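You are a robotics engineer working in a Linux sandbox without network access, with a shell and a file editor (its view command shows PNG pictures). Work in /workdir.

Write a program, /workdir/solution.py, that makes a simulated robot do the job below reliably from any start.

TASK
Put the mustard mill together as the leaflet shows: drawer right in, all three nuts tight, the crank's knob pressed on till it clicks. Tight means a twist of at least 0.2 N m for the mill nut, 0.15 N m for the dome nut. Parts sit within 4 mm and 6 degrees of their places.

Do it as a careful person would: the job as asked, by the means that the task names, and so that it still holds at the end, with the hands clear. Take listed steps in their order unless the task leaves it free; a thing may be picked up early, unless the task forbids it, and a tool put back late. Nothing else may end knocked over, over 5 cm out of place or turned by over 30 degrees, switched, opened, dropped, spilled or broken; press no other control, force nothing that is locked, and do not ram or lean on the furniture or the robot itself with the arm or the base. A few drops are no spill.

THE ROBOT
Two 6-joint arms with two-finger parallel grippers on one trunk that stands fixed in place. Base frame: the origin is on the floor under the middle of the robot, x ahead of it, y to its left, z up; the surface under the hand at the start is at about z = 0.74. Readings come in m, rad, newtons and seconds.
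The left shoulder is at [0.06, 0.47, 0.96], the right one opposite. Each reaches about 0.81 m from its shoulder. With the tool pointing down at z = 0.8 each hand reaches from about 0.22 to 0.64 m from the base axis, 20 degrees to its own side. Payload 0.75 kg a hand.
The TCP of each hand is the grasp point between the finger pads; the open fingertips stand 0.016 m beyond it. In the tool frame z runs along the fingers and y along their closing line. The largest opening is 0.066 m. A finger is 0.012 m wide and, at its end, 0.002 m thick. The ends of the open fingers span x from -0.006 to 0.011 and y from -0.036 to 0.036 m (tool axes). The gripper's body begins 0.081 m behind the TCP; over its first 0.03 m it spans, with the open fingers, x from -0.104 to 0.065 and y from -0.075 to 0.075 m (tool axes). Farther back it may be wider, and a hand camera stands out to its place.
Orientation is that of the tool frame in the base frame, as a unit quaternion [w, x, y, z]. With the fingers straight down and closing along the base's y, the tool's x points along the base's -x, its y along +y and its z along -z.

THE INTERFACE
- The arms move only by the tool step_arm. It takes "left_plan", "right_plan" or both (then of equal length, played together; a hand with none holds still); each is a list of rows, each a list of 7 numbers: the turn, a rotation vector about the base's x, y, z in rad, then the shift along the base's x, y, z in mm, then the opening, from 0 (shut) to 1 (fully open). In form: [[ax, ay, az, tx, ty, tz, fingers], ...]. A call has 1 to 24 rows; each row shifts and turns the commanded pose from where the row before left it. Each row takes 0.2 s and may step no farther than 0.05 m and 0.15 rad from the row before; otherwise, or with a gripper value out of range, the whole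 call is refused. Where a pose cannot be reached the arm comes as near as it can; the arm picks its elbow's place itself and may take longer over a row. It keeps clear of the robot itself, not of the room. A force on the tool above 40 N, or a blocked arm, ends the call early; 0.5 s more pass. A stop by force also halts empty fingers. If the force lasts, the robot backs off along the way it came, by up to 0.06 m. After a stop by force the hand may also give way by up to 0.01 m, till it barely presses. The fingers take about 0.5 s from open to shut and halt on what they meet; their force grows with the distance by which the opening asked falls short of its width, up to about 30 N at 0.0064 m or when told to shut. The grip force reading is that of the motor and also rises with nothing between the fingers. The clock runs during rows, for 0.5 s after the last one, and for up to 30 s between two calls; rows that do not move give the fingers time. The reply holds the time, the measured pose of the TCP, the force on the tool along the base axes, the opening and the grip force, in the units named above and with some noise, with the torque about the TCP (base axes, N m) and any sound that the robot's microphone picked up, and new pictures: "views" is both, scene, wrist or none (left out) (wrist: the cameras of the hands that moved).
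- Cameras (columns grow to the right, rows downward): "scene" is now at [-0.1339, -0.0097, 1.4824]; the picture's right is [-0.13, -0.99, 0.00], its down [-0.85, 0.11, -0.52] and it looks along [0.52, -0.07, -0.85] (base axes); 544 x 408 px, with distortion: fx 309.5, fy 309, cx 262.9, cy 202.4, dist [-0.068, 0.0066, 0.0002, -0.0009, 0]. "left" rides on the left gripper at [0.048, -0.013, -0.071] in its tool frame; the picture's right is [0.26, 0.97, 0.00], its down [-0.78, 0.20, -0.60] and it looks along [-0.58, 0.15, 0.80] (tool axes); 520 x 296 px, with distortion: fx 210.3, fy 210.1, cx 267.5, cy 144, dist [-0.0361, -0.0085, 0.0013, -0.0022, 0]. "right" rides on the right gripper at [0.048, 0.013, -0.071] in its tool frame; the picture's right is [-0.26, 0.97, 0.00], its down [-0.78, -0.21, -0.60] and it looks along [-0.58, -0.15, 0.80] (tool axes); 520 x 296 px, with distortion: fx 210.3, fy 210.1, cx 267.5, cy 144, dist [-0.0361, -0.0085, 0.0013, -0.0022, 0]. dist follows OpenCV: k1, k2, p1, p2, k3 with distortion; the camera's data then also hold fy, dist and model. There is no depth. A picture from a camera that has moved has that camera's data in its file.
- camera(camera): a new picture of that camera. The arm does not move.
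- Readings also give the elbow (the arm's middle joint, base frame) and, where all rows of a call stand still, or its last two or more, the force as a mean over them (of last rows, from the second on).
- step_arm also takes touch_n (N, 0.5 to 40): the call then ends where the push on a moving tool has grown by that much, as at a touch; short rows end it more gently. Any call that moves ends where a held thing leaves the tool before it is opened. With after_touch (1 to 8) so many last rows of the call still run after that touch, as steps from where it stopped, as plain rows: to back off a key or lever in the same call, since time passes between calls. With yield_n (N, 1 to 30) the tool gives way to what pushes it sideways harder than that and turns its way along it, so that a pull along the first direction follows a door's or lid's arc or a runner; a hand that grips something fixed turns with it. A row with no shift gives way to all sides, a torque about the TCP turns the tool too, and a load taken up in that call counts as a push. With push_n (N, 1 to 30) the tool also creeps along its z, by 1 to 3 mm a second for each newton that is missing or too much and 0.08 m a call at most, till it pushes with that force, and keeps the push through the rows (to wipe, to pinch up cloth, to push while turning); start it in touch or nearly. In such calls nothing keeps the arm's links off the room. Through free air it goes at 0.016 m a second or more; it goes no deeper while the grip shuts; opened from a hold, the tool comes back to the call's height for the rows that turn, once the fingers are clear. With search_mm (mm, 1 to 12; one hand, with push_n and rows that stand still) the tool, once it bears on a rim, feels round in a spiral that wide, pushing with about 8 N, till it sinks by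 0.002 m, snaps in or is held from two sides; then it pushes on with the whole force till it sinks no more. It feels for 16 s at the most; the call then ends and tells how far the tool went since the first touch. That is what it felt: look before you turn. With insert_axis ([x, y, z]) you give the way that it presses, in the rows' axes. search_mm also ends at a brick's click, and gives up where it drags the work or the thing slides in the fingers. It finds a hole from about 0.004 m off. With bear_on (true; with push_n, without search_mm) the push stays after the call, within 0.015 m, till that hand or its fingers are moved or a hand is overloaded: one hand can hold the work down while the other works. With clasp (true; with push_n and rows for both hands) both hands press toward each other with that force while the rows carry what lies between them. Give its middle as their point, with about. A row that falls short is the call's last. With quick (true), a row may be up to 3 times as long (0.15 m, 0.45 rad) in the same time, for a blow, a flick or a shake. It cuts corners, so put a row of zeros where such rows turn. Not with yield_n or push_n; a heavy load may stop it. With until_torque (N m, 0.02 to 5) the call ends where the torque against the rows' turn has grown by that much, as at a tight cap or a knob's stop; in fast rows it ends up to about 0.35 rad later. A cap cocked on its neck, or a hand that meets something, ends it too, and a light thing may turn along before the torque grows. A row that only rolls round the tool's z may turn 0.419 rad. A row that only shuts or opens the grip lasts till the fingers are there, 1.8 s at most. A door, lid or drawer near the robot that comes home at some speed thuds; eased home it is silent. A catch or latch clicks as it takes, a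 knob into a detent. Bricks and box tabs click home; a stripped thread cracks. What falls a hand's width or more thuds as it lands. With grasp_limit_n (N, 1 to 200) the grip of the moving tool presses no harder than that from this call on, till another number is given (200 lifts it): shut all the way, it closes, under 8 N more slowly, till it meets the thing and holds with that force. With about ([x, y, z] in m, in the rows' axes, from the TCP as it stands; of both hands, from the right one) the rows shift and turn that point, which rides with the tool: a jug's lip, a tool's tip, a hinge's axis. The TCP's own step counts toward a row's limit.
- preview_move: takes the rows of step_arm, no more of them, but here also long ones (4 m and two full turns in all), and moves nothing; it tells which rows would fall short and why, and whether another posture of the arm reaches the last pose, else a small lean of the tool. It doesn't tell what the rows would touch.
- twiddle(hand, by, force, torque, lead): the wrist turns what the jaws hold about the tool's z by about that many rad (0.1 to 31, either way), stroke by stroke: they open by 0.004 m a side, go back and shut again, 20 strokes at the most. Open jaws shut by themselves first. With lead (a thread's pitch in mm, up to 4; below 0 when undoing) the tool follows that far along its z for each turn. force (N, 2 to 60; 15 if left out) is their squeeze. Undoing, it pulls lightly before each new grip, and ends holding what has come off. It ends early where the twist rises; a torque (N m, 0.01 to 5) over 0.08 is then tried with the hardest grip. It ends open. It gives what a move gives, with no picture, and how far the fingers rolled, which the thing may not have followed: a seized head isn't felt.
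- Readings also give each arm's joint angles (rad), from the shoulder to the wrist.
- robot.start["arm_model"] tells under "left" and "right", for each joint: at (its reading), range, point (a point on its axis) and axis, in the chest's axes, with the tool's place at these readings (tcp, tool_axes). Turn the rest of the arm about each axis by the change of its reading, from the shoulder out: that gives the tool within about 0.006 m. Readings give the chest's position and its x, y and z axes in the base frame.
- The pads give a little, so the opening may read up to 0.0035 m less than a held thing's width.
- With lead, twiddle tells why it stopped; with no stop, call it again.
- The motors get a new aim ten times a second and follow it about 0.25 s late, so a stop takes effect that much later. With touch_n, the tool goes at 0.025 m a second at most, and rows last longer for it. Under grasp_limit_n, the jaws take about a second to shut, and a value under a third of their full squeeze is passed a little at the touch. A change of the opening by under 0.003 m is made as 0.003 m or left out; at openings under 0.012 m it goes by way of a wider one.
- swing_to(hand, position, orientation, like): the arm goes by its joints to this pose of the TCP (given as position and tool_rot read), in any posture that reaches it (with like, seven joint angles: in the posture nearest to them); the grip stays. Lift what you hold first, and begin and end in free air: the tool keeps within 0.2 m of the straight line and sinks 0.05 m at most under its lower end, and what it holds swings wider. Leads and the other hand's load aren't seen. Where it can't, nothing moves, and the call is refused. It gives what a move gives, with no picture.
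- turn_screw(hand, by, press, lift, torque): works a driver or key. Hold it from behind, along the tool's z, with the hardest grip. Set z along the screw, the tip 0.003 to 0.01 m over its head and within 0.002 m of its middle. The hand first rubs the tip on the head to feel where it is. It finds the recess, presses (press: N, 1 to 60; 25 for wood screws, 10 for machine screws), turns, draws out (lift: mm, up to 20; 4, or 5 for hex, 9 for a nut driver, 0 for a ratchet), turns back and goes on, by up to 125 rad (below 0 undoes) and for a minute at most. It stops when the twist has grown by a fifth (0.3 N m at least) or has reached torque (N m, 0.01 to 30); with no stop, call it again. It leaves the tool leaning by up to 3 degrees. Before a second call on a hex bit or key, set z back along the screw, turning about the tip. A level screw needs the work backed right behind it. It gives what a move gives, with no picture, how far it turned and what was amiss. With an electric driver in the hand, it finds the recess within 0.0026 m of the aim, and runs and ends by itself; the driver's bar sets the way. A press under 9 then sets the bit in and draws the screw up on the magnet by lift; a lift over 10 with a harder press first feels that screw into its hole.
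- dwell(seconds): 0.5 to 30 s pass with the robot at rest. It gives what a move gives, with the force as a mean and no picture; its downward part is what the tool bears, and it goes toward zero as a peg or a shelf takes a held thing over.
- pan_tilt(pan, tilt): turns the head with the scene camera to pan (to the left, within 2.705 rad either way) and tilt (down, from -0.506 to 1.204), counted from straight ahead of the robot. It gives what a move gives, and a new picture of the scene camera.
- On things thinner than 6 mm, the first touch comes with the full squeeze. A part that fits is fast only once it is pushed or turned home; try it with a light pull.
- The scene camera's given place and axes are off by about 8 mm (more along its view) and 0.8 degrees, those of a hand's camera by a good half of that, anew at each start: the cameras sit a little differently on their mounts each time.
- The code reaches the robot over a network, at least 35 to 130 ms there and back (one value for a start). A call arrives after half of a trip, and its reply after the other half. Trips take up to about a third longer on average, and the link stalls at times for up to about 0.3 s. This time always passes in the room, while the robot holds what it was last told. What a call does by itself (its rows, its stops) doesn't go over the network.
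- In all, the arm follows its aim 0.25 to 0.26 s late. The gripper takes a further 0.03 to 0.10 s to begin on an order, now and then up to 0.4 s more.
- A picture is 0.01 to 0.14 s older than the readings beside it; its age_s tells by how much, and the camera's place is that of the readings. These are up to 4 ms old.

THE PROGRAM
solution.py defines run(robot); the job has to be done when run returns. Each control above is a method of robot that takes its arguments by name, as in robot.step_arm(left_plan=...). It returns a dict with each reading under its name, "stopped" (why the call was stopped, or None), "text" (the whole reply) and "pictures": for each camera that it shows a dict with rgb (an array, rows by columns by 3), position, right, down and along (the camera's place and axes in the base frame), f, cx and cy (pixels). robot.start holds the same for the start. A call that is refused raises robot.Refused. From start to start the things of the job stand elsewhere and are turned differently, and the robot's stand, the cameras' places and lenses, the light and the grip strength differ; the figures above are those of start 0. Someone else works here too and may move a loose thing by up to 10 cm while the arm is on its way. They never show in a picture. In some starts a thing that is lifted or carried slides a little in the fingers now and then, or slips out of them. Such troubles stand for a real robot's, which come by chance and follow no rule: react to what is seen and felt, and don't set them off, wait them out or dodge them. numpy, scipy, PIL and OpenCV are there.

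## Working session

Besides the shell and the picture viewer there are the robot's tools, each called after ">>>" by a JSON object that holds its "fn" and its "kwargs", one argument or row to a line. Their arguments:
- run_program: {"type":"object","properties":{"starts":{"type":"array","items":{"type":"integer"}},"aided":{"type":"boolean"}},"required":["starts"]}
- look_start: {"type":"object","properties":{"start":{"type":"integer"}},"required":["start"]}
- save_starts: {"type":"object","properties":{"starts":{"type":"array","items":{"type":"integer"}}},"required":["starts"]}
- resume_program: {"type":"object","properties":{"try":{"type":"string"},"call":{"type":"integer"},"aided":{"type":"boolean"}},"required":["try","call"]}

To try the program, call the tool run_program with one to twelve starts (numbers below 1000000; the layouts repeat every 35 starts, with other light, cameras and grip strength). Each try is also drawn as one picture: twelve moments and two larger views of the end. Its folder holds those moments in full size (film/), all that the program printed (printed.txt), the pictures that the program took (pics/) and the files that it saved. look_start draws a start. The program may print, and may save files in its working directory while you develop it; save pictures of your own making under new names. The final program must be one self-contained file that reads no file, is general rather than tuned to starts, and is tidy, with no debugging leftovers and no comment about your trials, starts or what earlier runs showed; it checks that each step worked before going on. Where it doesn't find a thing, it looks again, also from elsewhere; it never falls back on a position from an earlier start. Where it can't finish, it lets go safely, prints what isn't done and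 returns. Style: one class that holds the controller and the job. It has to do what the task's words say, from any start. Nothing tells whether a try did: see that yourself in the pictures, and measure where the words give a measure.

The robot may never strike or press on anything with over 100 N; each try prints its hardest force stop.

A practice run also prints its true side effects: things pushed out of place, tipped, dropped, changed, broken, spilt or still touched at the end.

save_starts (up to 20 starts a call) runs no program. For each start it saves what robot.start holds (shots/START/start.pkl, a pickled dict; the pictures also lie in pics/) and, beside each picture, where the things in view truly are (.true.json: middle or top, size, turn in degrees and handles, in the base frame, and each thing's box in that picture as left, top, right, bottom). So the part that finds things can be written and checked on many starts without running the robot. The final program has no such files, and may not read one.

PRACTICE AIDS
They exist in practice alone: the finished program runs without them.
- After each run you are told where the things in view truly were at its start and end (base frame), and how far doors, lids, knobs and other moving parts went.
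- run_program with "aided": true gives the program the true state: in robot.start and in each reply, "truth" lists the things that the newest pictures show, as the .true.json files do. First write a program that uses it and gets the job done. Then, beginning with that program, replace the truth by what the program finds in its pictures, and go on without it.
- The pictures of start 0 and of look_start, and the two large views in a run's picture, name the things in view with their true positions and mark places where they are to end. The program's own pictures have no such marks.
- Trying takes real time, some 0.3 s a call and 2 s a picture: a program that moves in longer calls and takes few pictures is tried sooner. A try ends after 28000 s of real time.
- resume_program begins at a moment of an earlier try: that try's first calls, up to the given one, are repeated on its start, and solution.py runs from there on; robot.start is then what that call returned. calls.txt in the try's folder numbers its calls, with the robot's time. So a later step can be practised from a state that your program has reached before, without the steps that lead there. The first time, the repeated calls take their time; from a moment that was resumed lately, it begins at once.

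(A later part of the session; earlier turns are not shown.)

View /workdir/runs/052_start133/film.png

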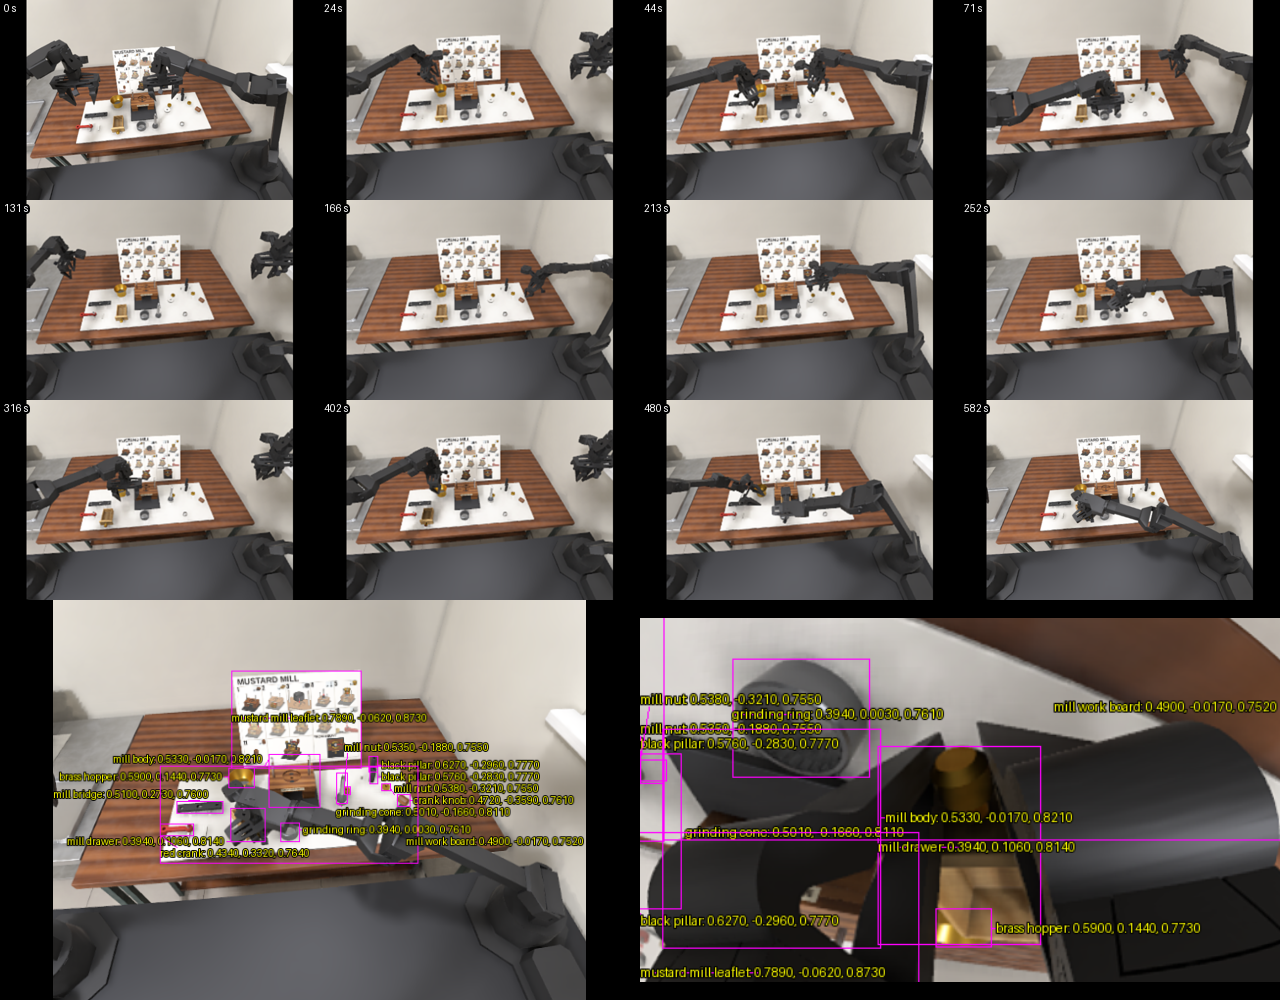

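```bash
cd /workdir && wc -l runs/052_start133/calls.txt && sed -n '200,300p' runs/052_start133/calls.txt | cut -c1-200; ls runs/052_start133/film
```

```text
299 runs/052_start133/calls.txt
200 442.6 s step_arm
201 443.8 s step_arm
202 446.2 s step_arm
203 446.3 s camera
204 449.8 s step_arm
205 453.0 s step_arm
206 457.1 s step_arm
207 461.0 s step_arm
208 461.1 s camera
209 462.9 s step_arm
210 463.7 s step_arm
211 463.8 s camera
212 465.2 s step_arm
213 465.9 s step_arm
214 466.9 s step_arm
215 468.5 s step_arm
216 468.6 s camera
217 472.1 s step_arm
218 476.2 s step_arm
219 479.8 s step_arm
220 479.9 s camera
221 480.4 s camera
222 480.9 s camera
223 482.6 s step_arm
224 482.7 s camera
225 484.9 s step_arm
226 486.1 s step_arm
227 487.6 s step_arm
228 491.6 s step_arm
229 493.0 s step_arm
230 493.1 s camera
231 494.6 s step_arm
232 494.7 s camera
233 496.3 s step_arm
234 497.5 s step_arm
235 498.6 s step_arm
236 499.4 s swing_to
237 503.1 s step_arm
238 506.7 s step_arm
239 507.5 s swing_to
240 508.7 s step_arm
241 509.5 s swing_to
242 513.2 s step_arm
243 514.0 s swing_to
244 514.8 s swing_to
245 516.4 s step_arm
246 517.2 s swing_to
247 521.0 s step_arm
248 524.9 s step_arm
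249 525.7 s swing_to
250 526.5 s swing_to
251 528.0 s step_arm
252 528.9 s swing_to
253 531.0 s step_arm
254 531.8 s swing_to
255 532.5 s swing_to
256 534.1 s step_arm
257 535.0 s swing_to
258 536.8 s step_arm
259 536.8 s camera
260 538.3 s step_arm
261 539.1 s swing_to
262 539.9 s swing_to
263 541.5 s step_arm
264 542.3 s swing_to
265 544.0 s step_arm
266 544.8 s swing_to
267 545.6 s swing_to
268 547.1 s step_arm
269 548.0 s swing_to
270 549.9 s step_arm
271 550.6 s swing_to
272 551.4 s swing_to
273 553.0 s step_arm
274 553.8 s swing_to
275 555.7 s step_arm
276 556.5 s swing_to
277 557.3 s swing_to
278 558.9 s step_arm
279 559.7 s swing_to
280 561.5 s step_arm
281 561.6 s camera
282 562.9 s step_arm
283 563.7 s swing_to
284 564.5 s swing_to
285 566.1 s step_arm
286 567.0 s swing_to
287 569.0 s step_arm
288 569.8 s swing_to
289 570.6 s swing_to
290 572.2 s step_arm
291 573.0 s swing_to
292 574.8 s step_arm
293 574.9 s camera
294 576.3 s step_arm
295 577.1 s swing_to
296 577.9 s swing_to
297 579.5 s step_arm
298 580.3 s swing_to
299 582.3 s step_arm
00_0s.png
01_24s.png
02_44s.png
03_71s.png
04_131s.png
05_166s.png
06_213s.png
07_252s.png
08_316s.png
09_402s.png
10_480s.png
11_582s.png
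```

```bash
cd /workdir && wc -l src/* && cat src/f_motion.py
```

```text
   340 src/a_geom.py
   129 src/b_fit.py
    54 src/c0_hand.py
   115 src/d_arm.py
   169 src/d_parts.py
   165 src/d_search.py
   200 src/e_belief.py
   172 src/f_motion.py
   270 src/g_handle.py
   192 src/h_screw.py
   140 src/i_find.py
   107 src/j_job.py
  2053 total

    # ------------------------------------------------------------ moving

    def joints_to(self, hand, tool, near=PARKED, may_lean=False):
        """The joint readings at which the tool truly has this pose, or if it may lean, the nearest one in reach."""
        tool = inverse(self.where(hand + ' shoulder')) @ tool @ inverse(self.poses[hand])
        joints = joints_for(within_reach(tool, self.tip(hand)) if may_lean else tool, near)
        return None if joints is None else joints - self.arms[hand].offsets

    def take_command(self, hand):
        """Makes the arm's aim known, by sending it to where it is."""
        self.arms[hand].aim = tool_at(self.arms[hand].joints)
        with contextlib.suppress(self.robot.Refused):
            self.call('swing_to', hand=hand, position=self.readings[hand + '_position'],
                      orientation=self.readings[hand + '_tool_rot'], like=self.readings[hand + '_joint angles'])

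    def send(self, hand, aims):
        arm, rows = self.arms[hand], []
        for aim in aims:
            count = int(max(np.divide(apart(aim, arm.aim), (48, 8)))) + 1
            change = np.concatenate([vector_of(aim[:3, :3] @ arm.aim[:3, :3].T), aim[:3, 3] - arm.aim[:3, 3]])
            rows += [[*change / count, arm.opening / WIDEST]] * count
            arm.aim = aim
        for part in np.array_split(np.array(rows), -(-len(rows) // 24)):
            reply = self.call('step_arm', **{hand + '_plan': part.tolist()})
            if reply['stopped'] or 'out of reach' in reply['text']:
                arm.aim = tool_at(arm.joints)
                if not arm.load and 'left the tool' in reply['text']:
                    return  # the fingers slid round a tight nut
                raise RuntimeError(f"the {hand} arm {reply['stopped'] or 'fell short'}")

    def drive(self, hand, path, free=True, force=(0, 0, 0)):
        """Leads the joints along a path, aiming each beyond it by what it sags and sticks, and by what the force takes.

        Slight turns of the aim are left out, as the wrist follows them roughly.
        Where the arm ends in free air tells its true aim.
        """
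        arm, aims = self.arms[hand], [self.arms[hand].aim]
        last, load_kg = arm.joints.copy(), kind_of(arm.load).kg if arm.load else 0
        for joints in path:
            frames = joint_frames(joints)
            wanted = joints + joint_torques(frames, frames[-1][:3, 3], force) / STIFFNESS
            moving = np.abs(wanted - last) > LEAST_TURN
            arm.sides[moving], last[moving] = np.sign(wanted - last)[moving], wanted[moving]
            sag, band = joint_play(frames, load_kg)
            aims.append(tool_at(wanted - sag + arm.sides * band))
            if apart(*aims[-2:])[1] < 0.4:
                aims[-1][:3, :3] = aims[-2][:3, :3]
        self.send(hand, aims[1:])
        if free:
            arm.aim = between(arm.aim, tool_at(arm.joints - sag + arm.sides * band), 0.7)
        elif np.linalg.norm(self.where(hand)[:2, 3]) < 120:
            self.loosen('board', 0.001 * SHOVED)
        if arm.load:
            carry = adjoint(inverse(self.poses[arm.load]))
            self.loosen(arm.load, 0.05 * carry @ GRIPPED @ carry.T)

    def follow(self, hand, tools, **options):
        path = [self.arms[hand].joints]
        for tool in tools:
            path.append(self.joints_to(hand, tool, path[-1], may_lean=True))
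            if path[-1] is None:
                raise RuntimeError(f'the {hand} arm is out of reach')
        self.drive(hand, path[1:], **options)

    def tip(self, hand):
        """The point of the tool's frame that has to be exact: the foot of what it holds, or else the pads' middle."""
        load = self.arms[hand].load
        return self.poses[load][:3, 3] if load else PAD

    def slide(self, hand, tool, pace=8.0, leeway=0.7, **options):
        """Moves the tip straight to where this tool pose has it, about pace a row; skips turns within the leeway."""
        start = self.where(hand)
        if apart(start, tool)[1] < leeway:
            tool = pose(apply(tool, self.tip(hand)) - apply(start, self.tip(hand))) @ start
        count = int(1.3 * max(apart(start, tool)) / pace) + 1
        self.follow(hand, [between(start, tool, np.sin(np.pi / 2 * (i + 1) / count)) for i in range(count)], **options)

    def steer(self, hand, tool, within):
        """Slides to a pose in free air till the tip is within a distance, or one for each axis; asks less each try."""
        for leniency in (0, 0, 0.2, 0.5, 0.9, 1.5, 3, 3):
            miss = apply(tool, self.tip(hand)) - apply(self.where(hand), self.tip(hand))
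            if np.linalg.norm(miss / np.add(within, leniency)) < 1:
                return
            self.slide(hand, tool)
        raise RuntimeError(f'something holds the {hand} hand back')

    def set_opening(self, hand, opening):
        """Sets the fingers, and waits till they are there or have shut on something."""
        arm = self.arms[hand]
        arm.opening = float(np.clip(opening, 0, WIDEST))
        for _ in range(3):
            self.send(hand, [arm.aim])
            wider = self.width(hand) - arm.opening
            if abs(wider) < 2.5 or wider > 0 and self.readings[hand + '_gripper_force'] > 15:
                return

    def grip(self, hand, width):
        """Shuts the fingers; tells whether they hold something of this width."""
        for _ in range(3):
            self.set_opening(hand, 0)
            if self.width(hand) < width + 2.5:
                break
        return -4.5 < self.width(hand) - width < 2.5

    def obstacles(self, but=(), hand=None, tools=()):
        """The solids and surface points of all that stands about, and of a hand where it is and at further poses."""
        names = [name for name in sorted(self.parts) if name not in but and self.parents[name] != OTHER.get(hand, '')]
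        board, trunk = self.where('board'), moved(TRUNK, self.where('base'))
        solids = [bare(MILL), moved(bare(join(FIXTURES, self.leaflet)), board), bare(trunk)]
        solids += [moved(bare(kind_of(name).shape), self.where(name)) for name in names]
        points = [MILL_SKIN, apply(board, FIXTURES_SKIN), apply(board, self.leaflet.points), trunk.points]
        points += [apply(self.where(name), kind_of(name).skin) for name in names]
        for tool in [self.where(hand), *tools] if hand else []:
            solids.append(moved(bare(gripper(round(self.width(hand)))), tool))
            points.append(apply(tool, hand_skin(round(self.width(hand)))))
        return join(*solids), np.concatenate(points)

    def clearance(self, hand, joints, body, obstacles):
        """How far the hand's body and its forearm stay from the ground, and from all else."""
        frames = self.where(hand + ' shoulder') @ np.array(joint_frames(joints + self.arms[hand].offsets))
        tool, (solids, points) = frames[-1] @ self.poses[hand], obstacles
        corners, near = apply(tool, body.points), apply(inverse(tool), points)
        near = near[(np.abs(near - (-20, 0, -55)) < (130, 100, 200)).all(1)]
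        forearm = gap(FOREARM_SOLID, apply(inverse(frames[3]), points[::3]))
        ground = gap(GROUND, apply(inverse(self.where('board')), corners))
        return ground, min(gap(body, near), gap(solids, corners), forearm)

    def route(self, hand, goal):
        """Postures on a clear way to the goal's joints: straight, else drawn back or arched, else roundabout."""
        arm, obstacles = self.arms[hand], self.obstacles(hand=OTHER[hand])
        body = gripper(round(max(arm.opening, self.width(hand))))
        if arm.load:
            points = apply(self.poses[arm.load], kind_of(arm.load).skin)
            spread = unit(np.array(list(itertools.product((-1, 0, 1), repeat=3))))
            body = join(body, solid(points[np.unique((points @ spread.T).argmax(0))]))
        ends = [min(self.clearance(hand, q, body, obstacles)) for q in (arm.joints, goal)]
        chance, arch = np.random.default_rng(0), np.array([0, -1, 0, 0, 0.5, 0])
        for attempt in range(200):
            back, shares = ((0, (0, 1)), (0, (0.3, 0.7)), (60, (0, 1)))[attempt % 3]
            first, last = (drawn_back(q, back) for q in (arm.joints, goal))
            stops = [first + s * (last - first) + 0.06 * min(attempt // 3, 8) * arch for s in shares]
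            if attempt > 26:
                stops = [q + chance.normal(0, (0.2, 0.15, 0.3, 0.2, 0.2, 0.3)) for q in stops]
            way = [arm.joints, first, *stops, last, goal]
            path = joint_path(way, 12.0)
            slope = 2 * np.arange(len(path)) - 1.5
            wanted = np.minimum(np.minimum(ends[0] + slope, ends[1] + slope[::-1]), 20)
            if all((LIMITS[:, 0] < q).all() and (q < LIMITS[:, 1]).all() and q[2] > 0.33 for q in stops) and all(
                    min(self.clearance(hand, path[i], body, obstacles)) > wanted[i]
                    for i in chance.permutation(len(path))):
                return way
        raise RuntimeError(f'the {hand} arm has no clear way')

    def travel(self, hand, tool=None):
        """Takes the hand on a clear way to a tool pose, or to its parking place.

        An arm that falls short just as its wrist passes through straight sets out once more from there.
        """
        goal = PARKED if tool is None else self.joints_to(hand, tool, may_lean=True)
        if tool is None and np.abs(self.arms[hand].joints - PARKED).max() < 0.1:
            return
        if goal is None:
            raise RuntimeError(f'the {hand} arm is out of reach')
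        for last_try in (False, True):
            path = joint_path(self.route(hand, goal), 28.0, eased=True)
            try:
                return self.drive(hand, path[1:])
            except RuntimeError:
                if last_try or self.readings['stopped'] or abs(self.arms[hand].joints[4]) > 0.15:
                    raise
            self.take_command(hand)
```

View /workdir/runs/052_start133/film/11_582s.png

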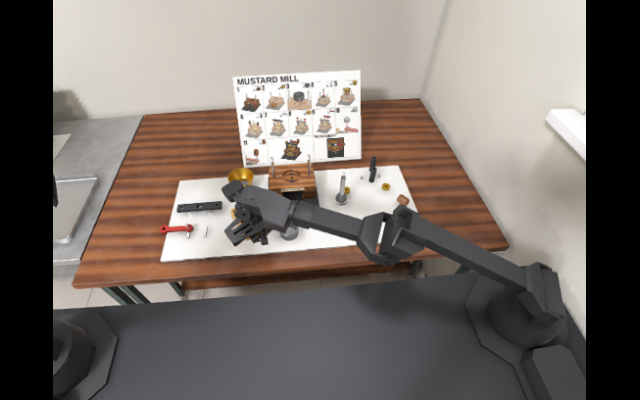

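```bash
cd /workdir && cat src/g_handle.py src/j_job.py
```

```text
    # ------------------------------------------------------------ choosing holds

    def burden(self, hand, stations, obstacles, bound=np.inf):
        """How hard it is for the hand to take up these (tool pose, opening); infinite if it can't within the bound."""
        postures = [self.joints_to(hand, tool) for tool, _ in stations]
        cost, rooms = max(map(strain, postures)), np.full(2, np.inf)
        for joints, (_, opening) in zip(postures, stations):
            if cost >= bound or rooms.min() < 1.5:
                return np.inf
            rooms = np.minimum(rooms, self.clearance(hand, joints, gripper(round(opening)), obstacles))
        return cost + 4 * np.exp((1.5 - rooms) / 3).sum() if rooms.min() >= 1.5 else np.inf

    def easiest(self, hand, options, stations_of, obstacles):
        """Of several tool poses the index of the one whose stations are easiest, and its burden."""
        strains = [strain(self.joints_to(hand, tool)) for tool in options]
        best, least = None, np.inf
        for i in np.argsort(strains):
            if strains[i] < least:
                cost = self.burden(hand, stations_of(options[i]), obstacles, least)
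                best, least = (i, cost) if cost < least else (best, least)
        return best, least

    def takings(self, name, lying_at, obstacles, among=None):
        """For each (hand, number of the hold) that can pick the part up: the burden, and the hold on the part."""
        kind_, found = kind_of(name), {}
        lying_at = raised(lying_at, max(-gap(GROUND, apply(inverse(self.where('board')) @ lying_at, kind_.skin)), 0))
        for hand, number in itertools.product(HANDS, range(len(kind_.holds))) if among is None else among:
            hold = kind_.holds[number]
            if np.linalg.norm(kind_.skin - apply(hold.tool, self.arms[hand].lens), axis=1).min() < 20:
                continue  # the camera would touch the part
            twins, opening = [twin @ hold.tool for twin in kind_.twins], min(hold.width + OPEN_TO_TAKE, WIDEST)
            best, cost = self.easiest(hand, [lying_at @ tool for tool in twins], lambda tool: [
                *((backed(tool, back), opening) for back in (0, 15, STANDOFF)), (raised(tool, 25), opening)], obstacles)
            if best is not None:
                found[hand, number] = cost + hold.cost + 3 * self.tried[name, hand, number], twins[best]
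        return found

    def placings(self, name, step, obstacles, among=None):
        """For each (hand, number of the hold) that can bring the part to a seat of the step: the burden and seat."""
        kind_, found, far = kind_of(name), {}, step.clear + HOVER
        seats = [seat @ twin for seat in step.seats for twin in kind_.twins[:len(SPINS)]]
        lane = [pose(out * step.way) for out in np.linspace(far, 0, int(far / 25) + 1, endpoint=False)]
        lane += [pose(rotation=turn(Z, side * 0.7 * step.twist)) for side in (1, -1) if step.twist > 5]
        for hand, number in itertools.product(HANDS, range(len(kind_.holds))) if among is None else among:
            hold = kind_.holds[number]
            opening = min(hold.width + OPEN_TO_LEAVE, WIDEST)
            best, cost = self.easiest(hand, [seat @ hold.tool for seat in seats], lambda tool: [
                *((backed(tool, back), opening) for back in (0, 15, 30, STANDOFF)),
                *((out @ tool, hold.width) for out in lane)], obstacles)
            if best is not None and (hold.firm or not step.gates):
                found[hand, number] = cost, seats[best]
        return found

    def best_carry(self, name, takings, placings, step):
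        return cheapest(Carry(takings[key][0] + cost, name, *key, takings[key][1], seat, step)
                        for key, (cost, seat) in placings.items() if key in takings)

    def free_places(self, name, rest, obstacles):
        """Steps that set a part down on the board where it is in nothing's way; those in reach of both hands first."""
        kind_, (solids, points), board = kind_of(name), obstacles, self.where('board')
        xs, ys = range(BOARD[0] + 30, BOARD[1] - 30, 30), range(-300, 301, 30)
        spots = apply(board, list(itertools.product(xs, ys, [0])))
        room = cKDTree(points * (1, 1, 0)).query(spots)[0]
        if 'drawer' not in [name, *self.fitted]:
            room[np.abs(spots[:, 1]) < 120] = 0
        if name == 'cone' and rest[2, 2] > 0.9 and np.linalg.norm(self.offset(name, board @ CONE_STAND)) > 10:
            yield Step([board @ CONE_STAND], Z, 6, (6,), on='board')
        sideways = np.abs(spots[:, 1] - self.where('base')[1, 3])
        for i in np.argsort(sideways / 4 + spots[:, 0] / 8 - np.minimum(room, 70)):
            for yaw in range(0, 360 // len(kind_.twins), 30) if rest[2, 2] > 0.9 else range(0, 360, 45):
                seat = pose(spots[i], turn(Z, yaw)) @ rest
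                part = apply(seat, kind_.skin)
                if room[i] > 25 and gap(solids, part) > 8 and (apply(inverse(board), part)[:, 0] > BOARD[0]).all() and (
                        cKDTree(part[::5]).query(points[::3], distance_upper_bound=15)[0] > 15).all():
                    yield Step([seat], on='board')

    def plan_aside(self, name, takings, onward, obstacles):
        """The best carry to a free place where an onward hold can take the part, with the cost of both; or None."""
        for rest in kind_of(name).rests[:1 if self.where(name)[2, 2] > 0.9 else 2]:
            options = []
            for step in itertools.islice(self.free_places(name, rest, obstacles), 150):
                further = self.takings(name, step.seats[0], obstacles, onward)
                carry = further and self.best_carry(name, takings, self.placings(name, step, obstacles, takings), step)
                if carry:
                    rest_of_way = min(cost + onward[key][0] for key, (cost, _) in further.items())
                    options.append(carry._replace(cost=carry.cost + rest_of_way))
                if len(options) == 6 or options and step.gates:
                    break
            if options:
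                return cheapest(options)
        return None

    def step_for(self, name):
        """The part's step in the mill's frame, less the seat that its like has taken."""
        step, under = STEPS[sort_of(name)], np.eye(4)
        if step.on == 'crank' and 'crank' in self.fitted:
            under = pose(CRANK_Z * Z, turn(Z, self.crank_heading()))
        taken = [self.where(other)[:3, 3] for other in self.fitted if other != name and sort_of(other) == sort_of(name)]
        return step._replace(seats=[under @ seat for seat in step.seats
                                    if all(np.linalg.norm(seat[:3, 3] - at) > 40 for at in taken)])

    def plan(self, name):
        """The next carry: of the part to its seat, else to where it can be held better, else of what is in its way."""
        step, place = self.step_for(name), self.where(name)
        loose = sorted(self.parts - {name, *self.fitted}, key=lambda other: min(
            np.linalg.norm(self.offset(other, m)) for m in (place, pose(step.clear * step.way) @ step.seats[0])))
        for without in [[]] + [[other] for other in loose[:4]] + [loose[:2], loose[:4]]:
            obstacles = self.obstacles(but=[name, *without])
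            takings, placings = self.takings(name, place, obstacles), self.placings(name, step, obstacles)
            carry = self.best_carry(name, takings, placings, step)
            if takings and placings and (not carry or carry.cost > 7):
                carry = cheapest([carry, self.plan_aside(name, takings, placings, obstacles)])
            if carry and not without:
                return carry
            for other in without if carry else []:
                obstacles = self.obstacles(but=[other])
                onward = self.placings(other, self.step_for(other), obstacles)
                carry = self.plan_aside(other, self.takings(other, self.where(other), obstacles), onward, obstacles)
                if carry:
                    return carry._replace(cost=carry.cost + 20)
        return None

    # ------------------------------------------------------------ picking and placing

    def offset(self, name, seat):
        return self.where(name)[:3, 3] - seat[:3, 3]

    def shortfall(self, name):
        """How far a part is from the nearest of its seats, along its way and across it."""
        step = self.step_for(name)
        offset = min((self.offset(name, seat) for seat in step.seats), key=np.linalg.norm)
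        return offset @ step.way, np.linalg.norm(np.cross(offset, step.way))

    def tool_for(self, hand, part):
        """The tool's pose that gives the held part this pose."""
        return part @ inverse(self.poses[self.arms[hand].load])

    def way_out(self, name):
        """The step that would bring a part to where it is now: by its own way if it is in the mill, else from above."""
        step, (along, across) = STEPS[sort_of(name)], self.shortfall(name)
        if across < 9 and -15 < along < step.clear + 5:
            return Step([self.where(name)], step.way, step.clear - along)
        return Step([self.where(name)], Z, 14)

    def lift(self, hand):
        step = self.way_out(self.arms[hand].load)
        self.slide(hand, pose((step.clear + HOVER) * step.way) @ self.where(hand), free=False)

    def pick(self, carry):
        """Closes in on the part by sight, grips it and lifts it."""
        name, hand, arm, hold = carry.name, carry.hand, self.arms[carry.hand], kind_of(carry.name).holds[carry.number]
        arm.opening = min(hold.width + OPEN_TO_TAKE, WIDEST)
        self.travel(hand, backed(self.where(name) @ carry.taken, STANDOFF))
        upright = pose(kind_of(name).middle, self.where(name)[:3, :3].T)
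        self.loosen(name, doubt_of(upright, (0.5, 0.5, 2), (1.5, 1.5, 0.5)))
        for back in (22, 0):
            if name not in self.look(hand, name):
                raise RuntimeError(f'the {name} is not where it was')
            if not back:
                self.slide(hand, backed(self.where(name) @ carry.taken, 5))
            self.steer(hand, backed(self.where(name) @ carry.taken, back), 1.5 if back else 0.7)
        if not self.grip(hand, hold.width):
            raise RuntimeError(f'the grip missed the {name}')
        slip = inverse(self.where(hand)) @ self.where(name) @ carry.taken
        slip[1, 3] = 0
        self.believe(name, hand, slip @ inverse(hold.tool), adjoint(hold.tool) @ GRIPPED @ adjoint(hold.tool).T)
        arm.load, arm.grip, arm.way_back = name, self.width(hand), self.way_out(name)
        self.lift(hand)
        if name not in self.look(hand):
            raise RuntimeError(f'the {name} is not seen in the hand')

    def post(self, hand, target, across, lean=55, back=90, tools=()):
        """Posts a free hand where its camera sees the target across a direction, clear of the other's tool poses."""
        obstacles, best, least = self.obstacles(hand=OTHER[hand], tools=tools), None, np.inf
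        for azimuth, steeper, farther in itertools.product(range(-180, 180, 15), (25, 10, -5, -20), (0, 40, 80)):
            tool = backed(pose(target, aimed(azimuth, lean - steeper)), back + farther)
            joints, eye = self.joints_to(hand, tool), (tool @ self.poses[hand + ' camera'])[:3, 3]
            cost = strain(joints) + (farther + abs(steeper)) / 40 + 5 * (unit(across) @ unit(target - eye)) ** 2
            if cost < least and min(self.clearance(hand, joints, gripper(WIDEST), obstacles)) > 30 and (
                    (1 - cast(obstacles[0], eye, (target - eye)[None])[0][0]) * np.linalg.norm(target - eye) < 60):
                best, least = tool, cost
        if best is not None:
            self.arms[hand].opening = WIDEST
            self.travel(hand, best)
        return best is not None

    def kept_up(self, seat, step):
        """A seat as it is now: one on the crank swings along with that."""
        return pose(apply(self.where('crank'), (CRANK_ARM, 0, 10)), seat[:3, :3]) if step.on == 'crank' else seat

    def pass_gate(self, name, seat, step, gate, before, watcher):
        """Brings the held part past a gate; where it catches, it feels round for the way in, backs off and tries again.

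        Each try starts at another twist, as the shaft may turn along with a crank that bears on it.
        """
        hand, way, across = self.parents[name], step.way, np.cross(Y, step.way)
        depth = max(gate - 6, -2)

        def tool(out, aside, phase):
            twist = pose(rotation=turn(Z, step.twist * np.sin(phase)))
            return self.tool_for(hand, pose(out * way + aside[0] * Y + aside[1] * across) @ seat @ twist)

        for attempt in range(9):
            aside, phase = level(137.5 * attempt) * np.sqrt(max(attempt - 1, 0)), (0, -0.68, 0.68)[attempt % 3]
            for out, camera in ((8, hand), (5, watcher), (2.5, None)):
                if camera:
                    self.look(camera, *[name] * (camera != hand), *['crank'] * (step.on == 'crank'))
                    seat = self.kept_up(seat, step)
                self.slide(hand, tool(min(gate + out, before), aside, phase), 5, free=before > gate + 20)
                if angle_between(self.where(name)[:3, 2], Z) > 5:
                    raise RuntimeError(f'the {name} lies awry in the hand')
            self.slide(hand, tool(depth, aside, phase), 3, free=False)
            if self.offset(name, seat) @ way > (gate + max(depth, 0)) / 2:
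                shares = np.linspace(0, 1, 18 + step.twist)[1:]
                self.follow(hand, [tool(depth, aside + 1.6 * np.sin(np.pi * s) * level(40 * i), phase + 2 * np.pi * s)
                                   for i, s in enumerate(shares)], free=False)
            if self.offset(name, seat) @ way < (gate + max(depth, 0)) / 2:
                return
            self.slide(hand, tool(min(gate + 13, before), aside, phase), 5, free=False)
        raise RuntimeError(f'the {name} does not go in')

    def place(self, hand, seat, step):
        """Takes the held part to its seat, the other hand watching where it has to fit; gives the hands that see it."""
        name, watcher, before = self.arms[hand].load, hand, np.inf
        self.travel(hand, self.tool_for(hand, pose((step.clear + HOVER) * step.way) @ seat))
        if step.gates:
            tools = [self.tool_for(hand, seat @ pose(rotation=turn(Z, side * step.twist))) for side in (1, -1)]
            target = seat[:3, 3] + (step.gates[-1] + 5) * step.way
            if self.post(OTHER[hand], target, target - self.where(hand + ' camera')[:3, 3],
                         tools=tools + [backed(tools[0], STANDOFF)]):
                watcher = OTHER[hand]
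                self.look(watcher, name)
        self.look(hand)
        if step.clear > max(step.gates, default=0) + 5:
            self.steer(hand, self.tool_for(hand, pose((step.clear + 5) * step.way) @ seat), 1.0)
        for gate in step.gates:
            self.pass_gate(name, seat, step, gate, before, watcher)
            before = gate - 1
        for out in [3] * (before > 7) + [-2]:
            self.slide(hand, self.tool_for(hand, pose(out * step.way) @ self.kept_up(seat, step)), free=False)
        return sorted({hand, watcher})

    def draw_back(self, hand, opening):
        self.set_opening(hand, opening)
        self.slide(hand, backed(self.where(hand), STANDOFF), free=False)

    def let_go(self, hand, on):
        """Opens the fingers a little and draws them back; the part stays on the thing named."""
        arm, name = self.arms[hand], self.arms[hand].load
        self.believe(name, on, inverse(self.where(on)) @ self.where(name),
                     doubt_of(pose(kind_of(name).middle), 1.5, 1.2))
        arm.load = None
        self.draw_back(hand, self.width(hand) + OPEN_TO_LEAVE + 1.5)

    def move(self, carry):
        """Carries a part, and looks whether it has come to rest as planned."""
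        name, hand = carry.name, carry.hand
        self.travel(OTHER[hand])
        self.unsure = name
        self.tried[name, hand, carry.number] += 1
        self.pick(carry)
        cameras = self.place(hand, carry.seat, carry.step)
        self.let_go(hand, carry.step.on)
        if name == 'crank' and carry.step.on == 'mill':
            self.believe(name, 'mill', self.where(name) @ CRANK_DROOP, 3 * CRANK_PLAY + doubt_of(np.eye(4), 0, 1))
        if not [camera for camera in cameras
                if name in self.look(camera, name) and (name != 'crank' or self.crank_looks_red())]:
            raise RuntimeError(f'the {name} is not where it was put')
        self.unsure = None

    # ------------------------------------------------------------ the job

    def seated(self, name):
        """Whether a part is on its seat; a nut, anywhere on its thread; the crank droops till its nut is on."""
        along, across = self.shortfall(name)
        deepest = -12 if sort_of(name) in THREADS else -4
        highest, tilt = (6.5, 22) if name == 'crank' else (3.5, 16 if sort_of(name) in TURNING else 6)
        return deepest < along < highest and across < 4 and angle_between(self.where(name)[:3, 2], Z) < tilt

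    def secure(self, name):
        """Takes a seated part to be one with the mill, and screws or presses it home if it needs that."""
        if name not in self.fitted:
            step, m = self.step_for(name), self.where(name)
            seat = min(step.seats, key=lambda seat: np.linalg.norm(self.offset(name, seat)))[:3, 3]
            place = (*seat[:2], m[2, 3]) if sort_of(name) in TURNING else m[:3, 3] * (1, 1, 0) + seat * Z
            m = pose(place, m[:3, :3] if name == 'crank' else turn_between(m[:3, 2], Z) @ m[:3, :3])
            self.believe(name, step.on, inverse(self.where(step.on)) @ m, doubt_of(np.eye(4), 0.3, (0.5, 0.5, 0.5)))
            self.fitted.append(name)
        if sort_of(name) == 'mill nut':
            self.tighten(name, HANDS)
        elif name == 'dome nut':
            self.lead_crank(CRANK_HELD, ['left'])
            self.tighten(name, ['right'])
            self.believe('crank', 'mill', pose(CRANK_Z * Z, turn(Z, self.crank_heading())),
                         doubt_of(np.eye(4), 0.5, 0.3))
            self.draw_back('left', 40)
        elif name == 'knob' and not self.clicked():
            self.press_knob()
        self.done.append(name)

    def put_on(self, sort):
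        """Carries parts till all of this sort are home."""
        for _ in range(10):
            names = [name for name in PARTS if sort_of(name) == sort and name not in self.done]
            if not names:
                return
            self.find_parts()
            seated = [name for name in names if name in self.fitted or self.seated(name)]
            if seated:
                self.secure(seated[0])
                continue
            carry = cheapest(self.plan(name) for name in names)
            if not carry:
                self.unsure = names[0]
                raise RuntimeError(f'no hand can bring the {sort} to its place')
            self.sounds.clear()
            self.move(carry)
        raise RuntimeError(f'the {sort} does not stay in its place')

    def recover(self):
        """Gets both hands out of what they were at. A part still held goes back; the one in question is sought anew."""
        for hand in sorted(HANDS, key=lambda hand: bool(self.arms[hand].load)):
            arm = self.arms[hand]
            if arm.load and self.width(hand) > max(arm.grip - 4, arm.grip / 2):
                self.lift(hand)
                self.take_command(hand)
                self.place(hand, arm.way_back.seats[0], arm.way_back)
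                self.let_go(hand, 'board')
            elif arm.load:
                name, arm.load = arm.load, None
                m = self.lie_of(name)
                self.believe(name, 'board', raised(m, -apply(m, kind_of(name).skin)[:, 2].min()), np.eye(6))
                self.draw_back(hand, arm.grip + OPEN_TO_LEAVE)
            elif min(self.clearance(hand, arm.joints, gripper(round(self.width(hand))), self.obstacles())) < 20:
                self.draw_back(hand, max(self.width(hand) + OPEN_TO_LEAVE, arm.opening))
            self.take_command(hand)
            self.travel(hand)
            self.take_command(hand)
        self.parts.discard(self.unsure)
        self.fitted, self.unsure = [name for name in self.fitted if name in self.parts], None

    def persist(self, action, *arguments):
        """Tries a step of the job again after each trouble."""
        for attempt in range(7):
            try:
                if attempt:
                    self.recover()
                return action(*arguments)
            except Exception as trouble:
                print(f'Trouble: {trouble}.')
                self.note('TROUBLE', trouble)
        raise RuntimeError('the trouble lasts')

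    def assemble(self):
        try:
            self.persist(self.find_mill)
            for sort in STEPS:
                if sort == 'knob':
                    self.persist(self.point_crank)
                self.persist(self.put_on, sort)
            self.persist(self.point_crank)
            print('The mustard mill is put together.')
        except RuntimeError as trouble:
            undone = [name for name in PARTS if name not in self.done] or ['turning the crank as the leaflet shows it']
            print(f"Stopped, as {trouble}. Not done: {', '.join(undone)}.")
        with contextlib.suppress(RuntimeError):
            self.persist(self.recover)

    def note(self, *a, **k):
        pass

    def note_finds(self, *a, **k):
        pass


def run(robot):
    MillAssembler(robot).assemble()
```

```bash
cd /workdir && cat src/d_arm.py src/e_belief.py
```

```text
# ---------------------------------------------------------------- the arms, each in the frame of its shoulder

HANDS, OTHER = ('left', 'right'), {'left': 'right', 'right': 'left'}
SHOULDERS = {'left': np.array([60.0, 470.0, 960.0]), 'right': np.array([60.0, -470.0, 960.0])}
SENSE = {'left': np.array([-1.0, 1, 1, -1, 1, -1]), 'right': np.ones(6)}
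UPPER_ARM, FOREARM, HAND, WRIST_REACH = np.array([59.6, 0.0, 300.0]), 300.0, 199.7, 603.0
LINKS = (np.zeros(3), np.zeros(3), UPPER_ARM, Z * FOREARM, np.zeros(3), np.zeros(3))
JOINT_AXES = np.array([Z, Y, Y, Z, Y, Z])
LIMITS = np.array([(-3.054, 3.054), (-1.815, 1.221), (0.035, 3.106), (-3.054, 3.054), (-1.832, 2.199), (-3.054, 3.054)])
DOWN = np.diag([-1.0, 1.0, -1.0])
PARKED = np.array([0.0, -0.55, 1.95, 0.0, 1.5, 0.0])
FOREARM_SOLID = cuboid((-38, 38), (-38, 38), (-300, 25))
# Each mass has its joint, its place and its kg.
MASSES = ((1, (42, 0, 210), 0.8), (2, (0, 0, 150), 0.8), (4, (0, 0, 100), 0.3), (5, (-15, 0, 100), 0.6))
LEAST_TURN = np.array([0.6, 0.8, 1.2, 2.5, 2.0, 4.0]) / 1000  # rad; a joint is not turned back for less
STIFFNESS = np.array([350.0, 400.0, 300.0, 125.0, 150.0, 11.0])  # N m per rad


def joint_frames(joints):
    """The frames of the six joints and of the tool. Joint angles are in rad, in the right arm's sense."""
    frames = [np.eye(4)]
    for link, axis, angle in zip(LINKS, JOINT_AXES, joints):
        frames.append(frames[-1] @ pose(link, turn_of(axis * angle)))
    return frames[1:] + [frames[-1] @ pose(Z * HAND)]


def tool_at(joints):
    return joint_frames(joints)[-1]


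def joint_motions(frames):
    """The motion that each joint gives per rad, as columns."""
    frames = np.array(frames[:6])
    axes = (frames[:, :3, :3] @ JOINT_AXES[:, :, None])[:, :, 0]
    return np.hstack([axes, np.cross(frames[:, :3, 3], axes)]).T


def joint_torques(frames, point, force):
    """What a force in N at a point asks of each joint, in N m."""
    return np.concatenate([np.cross(point, force), force]) @ joint_motions(frames) / 1000


def joint_play(frames, load_kg):
    """How far each joint sags from its aim under the weights, and how far friction holds it back, in rad."""
    weight = sum(joint_torques(frames, apply(frames[j], place), -9.81 * kg * Z) * (np.arange(6) <= j)
                 for j, place, kg in (*MASSES, (5, HAND * Z, load_kg)))
    sag = np.array([0, 2, -2, 0, -1, 0]) + weight * (0, 2.5, 3.3, 9, 7, 0)
    return sag / 1000, (np.array([3.9, 2.5, 1.8, 0.8, 0.8, 3.5]) + np.abs(weight) * (0, 1.25, 1.1, 1, 1, 0)) / 1000


def joints_for(tool, near=PARKED):
    """Joint angles for a tool pose, or None beyond reach; of the wrist's two ways the nearer one."""
    wrist = tool[:3, 3] - HAND * tool[:3, 2]
    upper, crook = np.linalg.norm(UPPER_ARM), np.arctan2(UPPER_ARM[0], UPPER_ARM[2])
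    cosine = (wrist @ wrist - upper ** 2 - FOREARM ** 2) / (2 * upper * FOREARM)
    if abs(cosine) > 0.9995:
        return None
    bend, waist = np.arccos(cosine), np.arctan2(wrist[1], wrist[0])
    lift = (np.arctan2(np.hypot(wrist[0], wrist[1]), wrist[2]) - crook
            - np.arctan2(FOREARM * np.sin(bend), upper + FOREARM * np.cos(bend)))
    w = (turn_of(Z * waist) @ turn_of(Y * (lift + bend + crook))).T @ tool[:3, :3]
    options = [np.array([waist, lift, bend + crook, np.arctan2(s * w[1, 2], s * w[0, 2]),
                         s * np.arccos(np.clip(w[2, 2], -1, 1)), np.arctan2(s * w[2, 1], -s * w[2, 0])])
               for s in (1, -1)]
    return min(options, key=lambda q: np.abs(q - near)[3:5].sum())


def within_reach(tool, tip):
    """The tool's pose, leaned about a point of it by as much as it takes to bring the wrist in reach."""
    tip = apply(tool, tip)
    back = apply(tool, -HAND * Z) - tip
    cosine = (tip @ tip + back @ back - WRIST_REACH ** 2) / (2 * np.sqrt((tip @ tip) * (back @ back)))
    lean = max(angle_between(back, -tip) - np.degrees(np.arccos(np.clip(cosine, -1, 1))), 0)
    return turned_about(tip, turn(unit(np.cross(tip, back)), lean)) @ tool


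def drawn_back(joints, by):
    """The posture with the tool this far back along its fingers; the same if the arm can't do that."""
    back = joints_for(tool_at(joints) @ pose(-by * Z), joints)
    return back if by and strain(back) < np.inf and np.abs(back - joints).max() < 1 else joints


def strain(joints):
    """How awkward a posture is: infinite too near a limit, the straight elbow or the straight wrist."""
    if joints is None:
        return np.inf
    room = min((joints - LIMITS[:, 0]).min(), (LIMITS[:, 1] - joints).min())
    margins = np.array([room - 0.1, joints[2] - 0.42, abs(joints[4]) - 0.2, 1.7 - abs(joints[3]),
                        1.75 - abs(joints[0])])
    if margins.min() < -0.07:
        return np.inf
    nearness = np.exp(-margins / 0.2) @ (1, 5, 1, 1, 1) - 200 * min(margins.min(), 0)
    return nearness + 0.1 * joints[3] ** 2 + 0.03 * joints[5] ** 2


def aimed(azimuth, lean, roll=0.0):
    """Tool axes with the fingers leaning from straight down toward the azimuth; unrolled, the camera trails."""
    return turn(Z, azimuth) @ turn(Y, -lean) @ DOWN @ turn(Z, roll)


def joint_path(stops, pace, eased=False):
    """Postures along the straight ways between the stops, so that the tool goes about pace from one to the next."""
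    stops = np.array(stops)
    lengths = []
    for a, b in zip(stops, stops[1:]):
        tools = [tool_at(q) for q in np.linspace(a, b, 6)]
        lengths.append(1e-6 + 5 * max(max(np.multiply(apart(s, t), (1, 5))) for s, t in zip(tools, tools[1:])))
    marks = np.concatenate([[0], np.cumsum(lengths)])
    steps = np.ones(int(marks[-1] / pace) + 1 + 3 * eased)
    if eased:
        steps[[0, -2, -1]] = 0.5, 0.5, 0.15
    along = np.concatenate([[0], np.cumsum(steps)]) * marks[-1] / steps.sum()
    return np.array([np.interp(along, marks, column) for column in stops.T]).T


# ---------------------------------------------------------------- the controller and the job

SLACK = doubt_of(np.eye(4), 0.25, 0.7)
GRIPPED, SLIPPED = doubt_of(pose(PAD), (0.6, 0.8, 0.8), (0.7, 0.25, 0.7)), doubt_of(pose(PAD), (1.5, 7, 2), (4, 0.5, 4))
SHOVED, BOARD_RIM = doubt_of(np.eye(4), (0.01, 0.01, 3), (7, 7, 0.01)), outline(rectangle(*BOARD), 0, spacing=8)
CRANK_PLAY, CRANK_SWING = doubt_of(pose(5 * Z), (1, 3, 4), 0.05), doubt_of(np.eye(4), (0.2, 0.3, 4), 0.05)
CRANK_DROOP = turned_about(7 * X, turn(Y, 9))
TURNING = ('mill nut', 'crank', 'dome nut', 'knob')
STANDOFF, HOVER, OPEN_TO_TAKE, OPEN_TO_LEAVE = 50, 16, 18, 8
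# The hold of this number lies on the part as taken at the pick, and as listed on the twin that goes to the seat.
Carry = namedtuple('Carry', 'cost name hand number taken seat step')


def sort_of(name):
    return name.rstrip(' 12')


def kind_of(name):
    return KINDS[sort_of(name)]


def cheapest(carries):
    return min(filter(None, carries), key=lambda carry: carry.cost, default=None)


def raised(m, by):
    return pose(by * Z) @ m


def backed(tool, by):
    return tool @ pose(-by * Z)


class MillAssembler:
    """Keeps one belief about arms, cameras and parts in the mill's frame, and does the job by it."""

    def __init__(self, robot):
        self.robot, self.readings = robot, dict(robot.start)
        self.parents, self.poses, self.slots, self.doubt = {}, {}, {}, np.zeros((0, 0))
        self.parts, self.fitted, self.done, self.arms, self.leaflet = set(), [], [], {}, NOTHING
        self.view, self.unsure, self.tried, self.sounds = None, None, Counter(), []
        self.chance = np.random.default_rng(0)
        self.believe('mill', None, np.eye(4), 0)
        self.believe('board', None, np.eye(4), 0.02 * SHOVED)
        self.believe('base', 'board', np.eye(4), 0)
        for hand in HANDS:
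            joints = self.read_joints(hand)
            mount = inverse(pose(SHOULDERS[hand]) @ tool_at(joints)) @ picture_of(robot.start['pictures'][hand]).given
            self.arms[hand] = SimpleNamespace(joints=joints, offsets=np.zeros(6), aim=tool_at(joints), opening=WIDEST,
                                              sides=np.zeros(6), lens=mount[:3, 3], load=None, grip=None, way_back=None)
            self.believe(hand + ' shoulder', 'base', pose(SHOULDERS[hand]), doubt_of(np.eye(4), 0.3, 3))
            self.believe(hand + ' joints', hand + ' shoulder', tool_at(joints),
                         np.diag(np.radians([1, 0.7, 0.9, 2.5, 1.5, 2.5]) ** 2))
            self.believe(hand, hand + ' joints', np.eye(4), SLACK)
            self.believe(hand + ' camera', hand, mount, doubt_of(np.eye(4), (0.3, 0.5, 0.5), (3, 3, 7)))

    # ------------------------------------------------------------ the belief: a tree of poses with one covariance

    def believe(self, name, parent, m, doubt):
        """Sets a pose in its parent's frame anew, with a doubt that is unrelated to the others."""
        if name not in self.slots:
            self.slots[name] = slice(len(self.doubt), len(self.doubt) + 6)
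            self.doubt = np.pad(self.doubt, (0, 6))
        slot = self.slots[name]
        self.doubt[slot] = self.doubt[:, slot] = 0
        self.doubt[slot, slot] = doubt
        self.parents[name], self.poses[name] = parent, m

    def loosen(self, name, doubt):
        self.doubt[self.slots[name], self.slots[name]] += doubt

    def where(self, name):
        return np.eye(4) if name is None else self.where(self.parents[name]) @ self.poses[name]

    def slopes(self, name):
        """How a pose in the mill's frame moves with each entry of the belief."""
        if name is None:
            return np.zeros((6, len(self.doubt)))
        slopes = self.slopes(self.parents[name])
        if name.endswith(' joints'):
            arm = self.arms[name.split()[0]]
            own = adjoint(self.where(self.parents[name])) @ joint_motions(joint_frames(arm.joints + arm.offsets))
        else:
            own = adjoint(self.where(name))
        slopes[:, self.slots[name]] += own
        return slopes

    def correct(self, change):
        for name, slot in self.slots.items():
            if name.endswith(' joints'):
                arm = self.arms[name.split()[0]]
                arm.offsets += change[slot]
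                self.poses[name] = tool_at(arm.joints + arm.offsets)
            else:
                self.poses[name] = self.poses[name] @ pose_of(change[slot])

    def read_joints(self, hand):
        w, x, y, z = self.readings[hand + '_tool_rot']
        tool = pose(np.array(self.readings[hand + '_position']) * 1000 - SHOULDERS[hand],
                    Rotation.from_quat([x, y, z, w]).as_matrix())
        angles = np.delete(self.readings[hand + '_joint angles'], 2) * SENSE[hand]
        joints = joints_for(tool, angles)
        return angles if joints is None else joints

    def width(self, hand):
        return self.readings[hand + '_gripper_width'] * 1000

    def call(self, control, **arguments):
        """Calls a control and takes in its readings. What no calibration explains fades as a hand moves on."""
        reply = getattr(self.robot, control)(**arguments)
        self.readings.update(reply)
        self.sounds.append(str(reply.get('heard')))
        for hand, arm in self.arms.items():
            arm.joints = self.read_joints(hand)
            tool, slot = tool_at(arm.joints + arm.offsets), self.slots[hand]
            kept = np.exp(-np.dot(apart(tool, self.poses[hand + ' joints']), (1, 3)) / 200)
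            self.poses[hand + ' joints'], self.poses[hand] = tool, pose_of(kept * motion_of(self.poses[hand]))
            self.doubt[slot] *= kept
            self.doubt[:, slot] *= kept
            self.loosen(hand, (1 - kept ** 2) * SLACK)
        return reply

    # ------------------------------------------------------------ looking

    def snap(self, camera):
        return picture_of(self.call('camera', camera=camera)['pictures'][camera])

    def members(self, name, but):
        """The parts that are looked for as one with a thing: with the mill, those that sit still on it."""
        return [part for part in self.fitted if name == 'mill' and sort_of(part) not in TURNING and part not in but]

    def shape_of(self, name, but=()):
        if name == 'mill':
            return join(MILL, *(moved(kind_of(part).shape, self.where(part)) for part in self.members(name, but)))
        if name in HANDS:
            return fingers(self.width(name), BLACK)
        return BOARD_RIM if name == 'board' else kind_of(name).shape

    def furniture(self, but=()):
        """The solids of the table, of all that is on it, and of the robot's trunk."""
        shapes = [moved(bare(kind_of(name).shape), self.where(name)) for name in sorted(self.parts - set(but))]
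        shapes += [moved(bare(join(moved(GROUND, pose(-3 * Z)), FIXTURES, self.leaflet)), self.where('board'))]
        return join(*shapes, moved(bare(TRUNK), self.where('base')), *[bare(MILL)] * ('mill' not in but))

    def hands_in_view(self, camera, but=()):
        shapes = {hand: fingers(self.width(hand), grow=0.7) if hand == camera else gripper(round(self.width(hand)))
                  for hand in HANDS}
        return join(*(moved(bare(shape), self.where(hand)) for hand, shape in shapes.items() if hand not in but))

    def scenery(self, camera, but):
        """The solids that may hide or back a thing, in the camera's frame."""
        return [moved(join(self.furniture(but), self.hands_in_view(camera, but)),
                      inverse(self.where(camera + ' camera')))]

    def measure(self, camera, picture, name, but=()):
        """Fits a thing's shape to the picture; gives the fit and the change that it asks of the belief."""
        to_camera = inverse(self.where(camera + ' camera'))
        expected = to_camera @ self.where(name)
        slopes = adjoint(to_camera) @ (self.slopes(name) - self.slopes(camera + ' camera'))
        middle = kind_of(name).middle if name in self.parts else TOP * Z * (name == 'mill')
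        doubt = slopes @ self.doubt @ slopes.T + doubt_of(expected @ pose(middle), 0.12, 0.2)
        found = fit(picture, self.shape_of(name, but), expected, doubt,
                    self.scenery(camera, [name, *self.members(name, but)]))
        gain = np.linalg.solve(doubt, slopes @ self.doubt).T
        return found, gain @ motion_of(found.view @ inverse(expected)), gain @ (doubt - found.doubt) @ gain.T

    def observe(self, camera, picture, name, but=()):
        """Corrects the belief by where the picture shows the thing; tells whether it does show it.

        Where a held part or the mill is found better by taking it to have slipped, it has.
        """
        best = self.measure(camera, picture, name, but)
        held = self.parents[name] in HANDS
        if held or name == 'mill' and best[0].match < 0.65 and best[0].count >= 40:
            carry, kept = adjoint(inverse(self.poses[name])), self.doubt.copy()
            self.loosen(*((name, carry @ SLIPPED @ carry.T) if held else ('board', SHOVED)))
            slipped = self.measure(camera, picture, name, but)
            if slipped[0].match > max(best[0].match + 0.1, 0.45 if held else 0.6):
                best = slipped
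            else:
                self.doubt = kept
        found, change, learned = best
        if found.match < 0.45 or found.count < 12:
            return False
        self.correct(change)
        self.doubt -= (learned + learned.T) / 2
        return True

    def look(self, hand, *names):
        """Takes a picture and measures what the hand holds, the mill and the things named; gives those seen."""
        picture = self.snap(hand)
        if 'crank' in names and 'crank' in self.fitted:
            self.loosen('crank', CRANK_SWING if 'dome nut' in self.done else CRANK_PLAY)
        seen = {name for name in (self.arms[hand].load or hand, 'mill', 'board', *names)
                if self.observe(hand, picture, name, names)}
        over = inverse(self.where('board'))
        self.view = View(picture, over @ self.where(hand + ' camera'), moved(self.hands_in_view(hand), over))
        return seen
```

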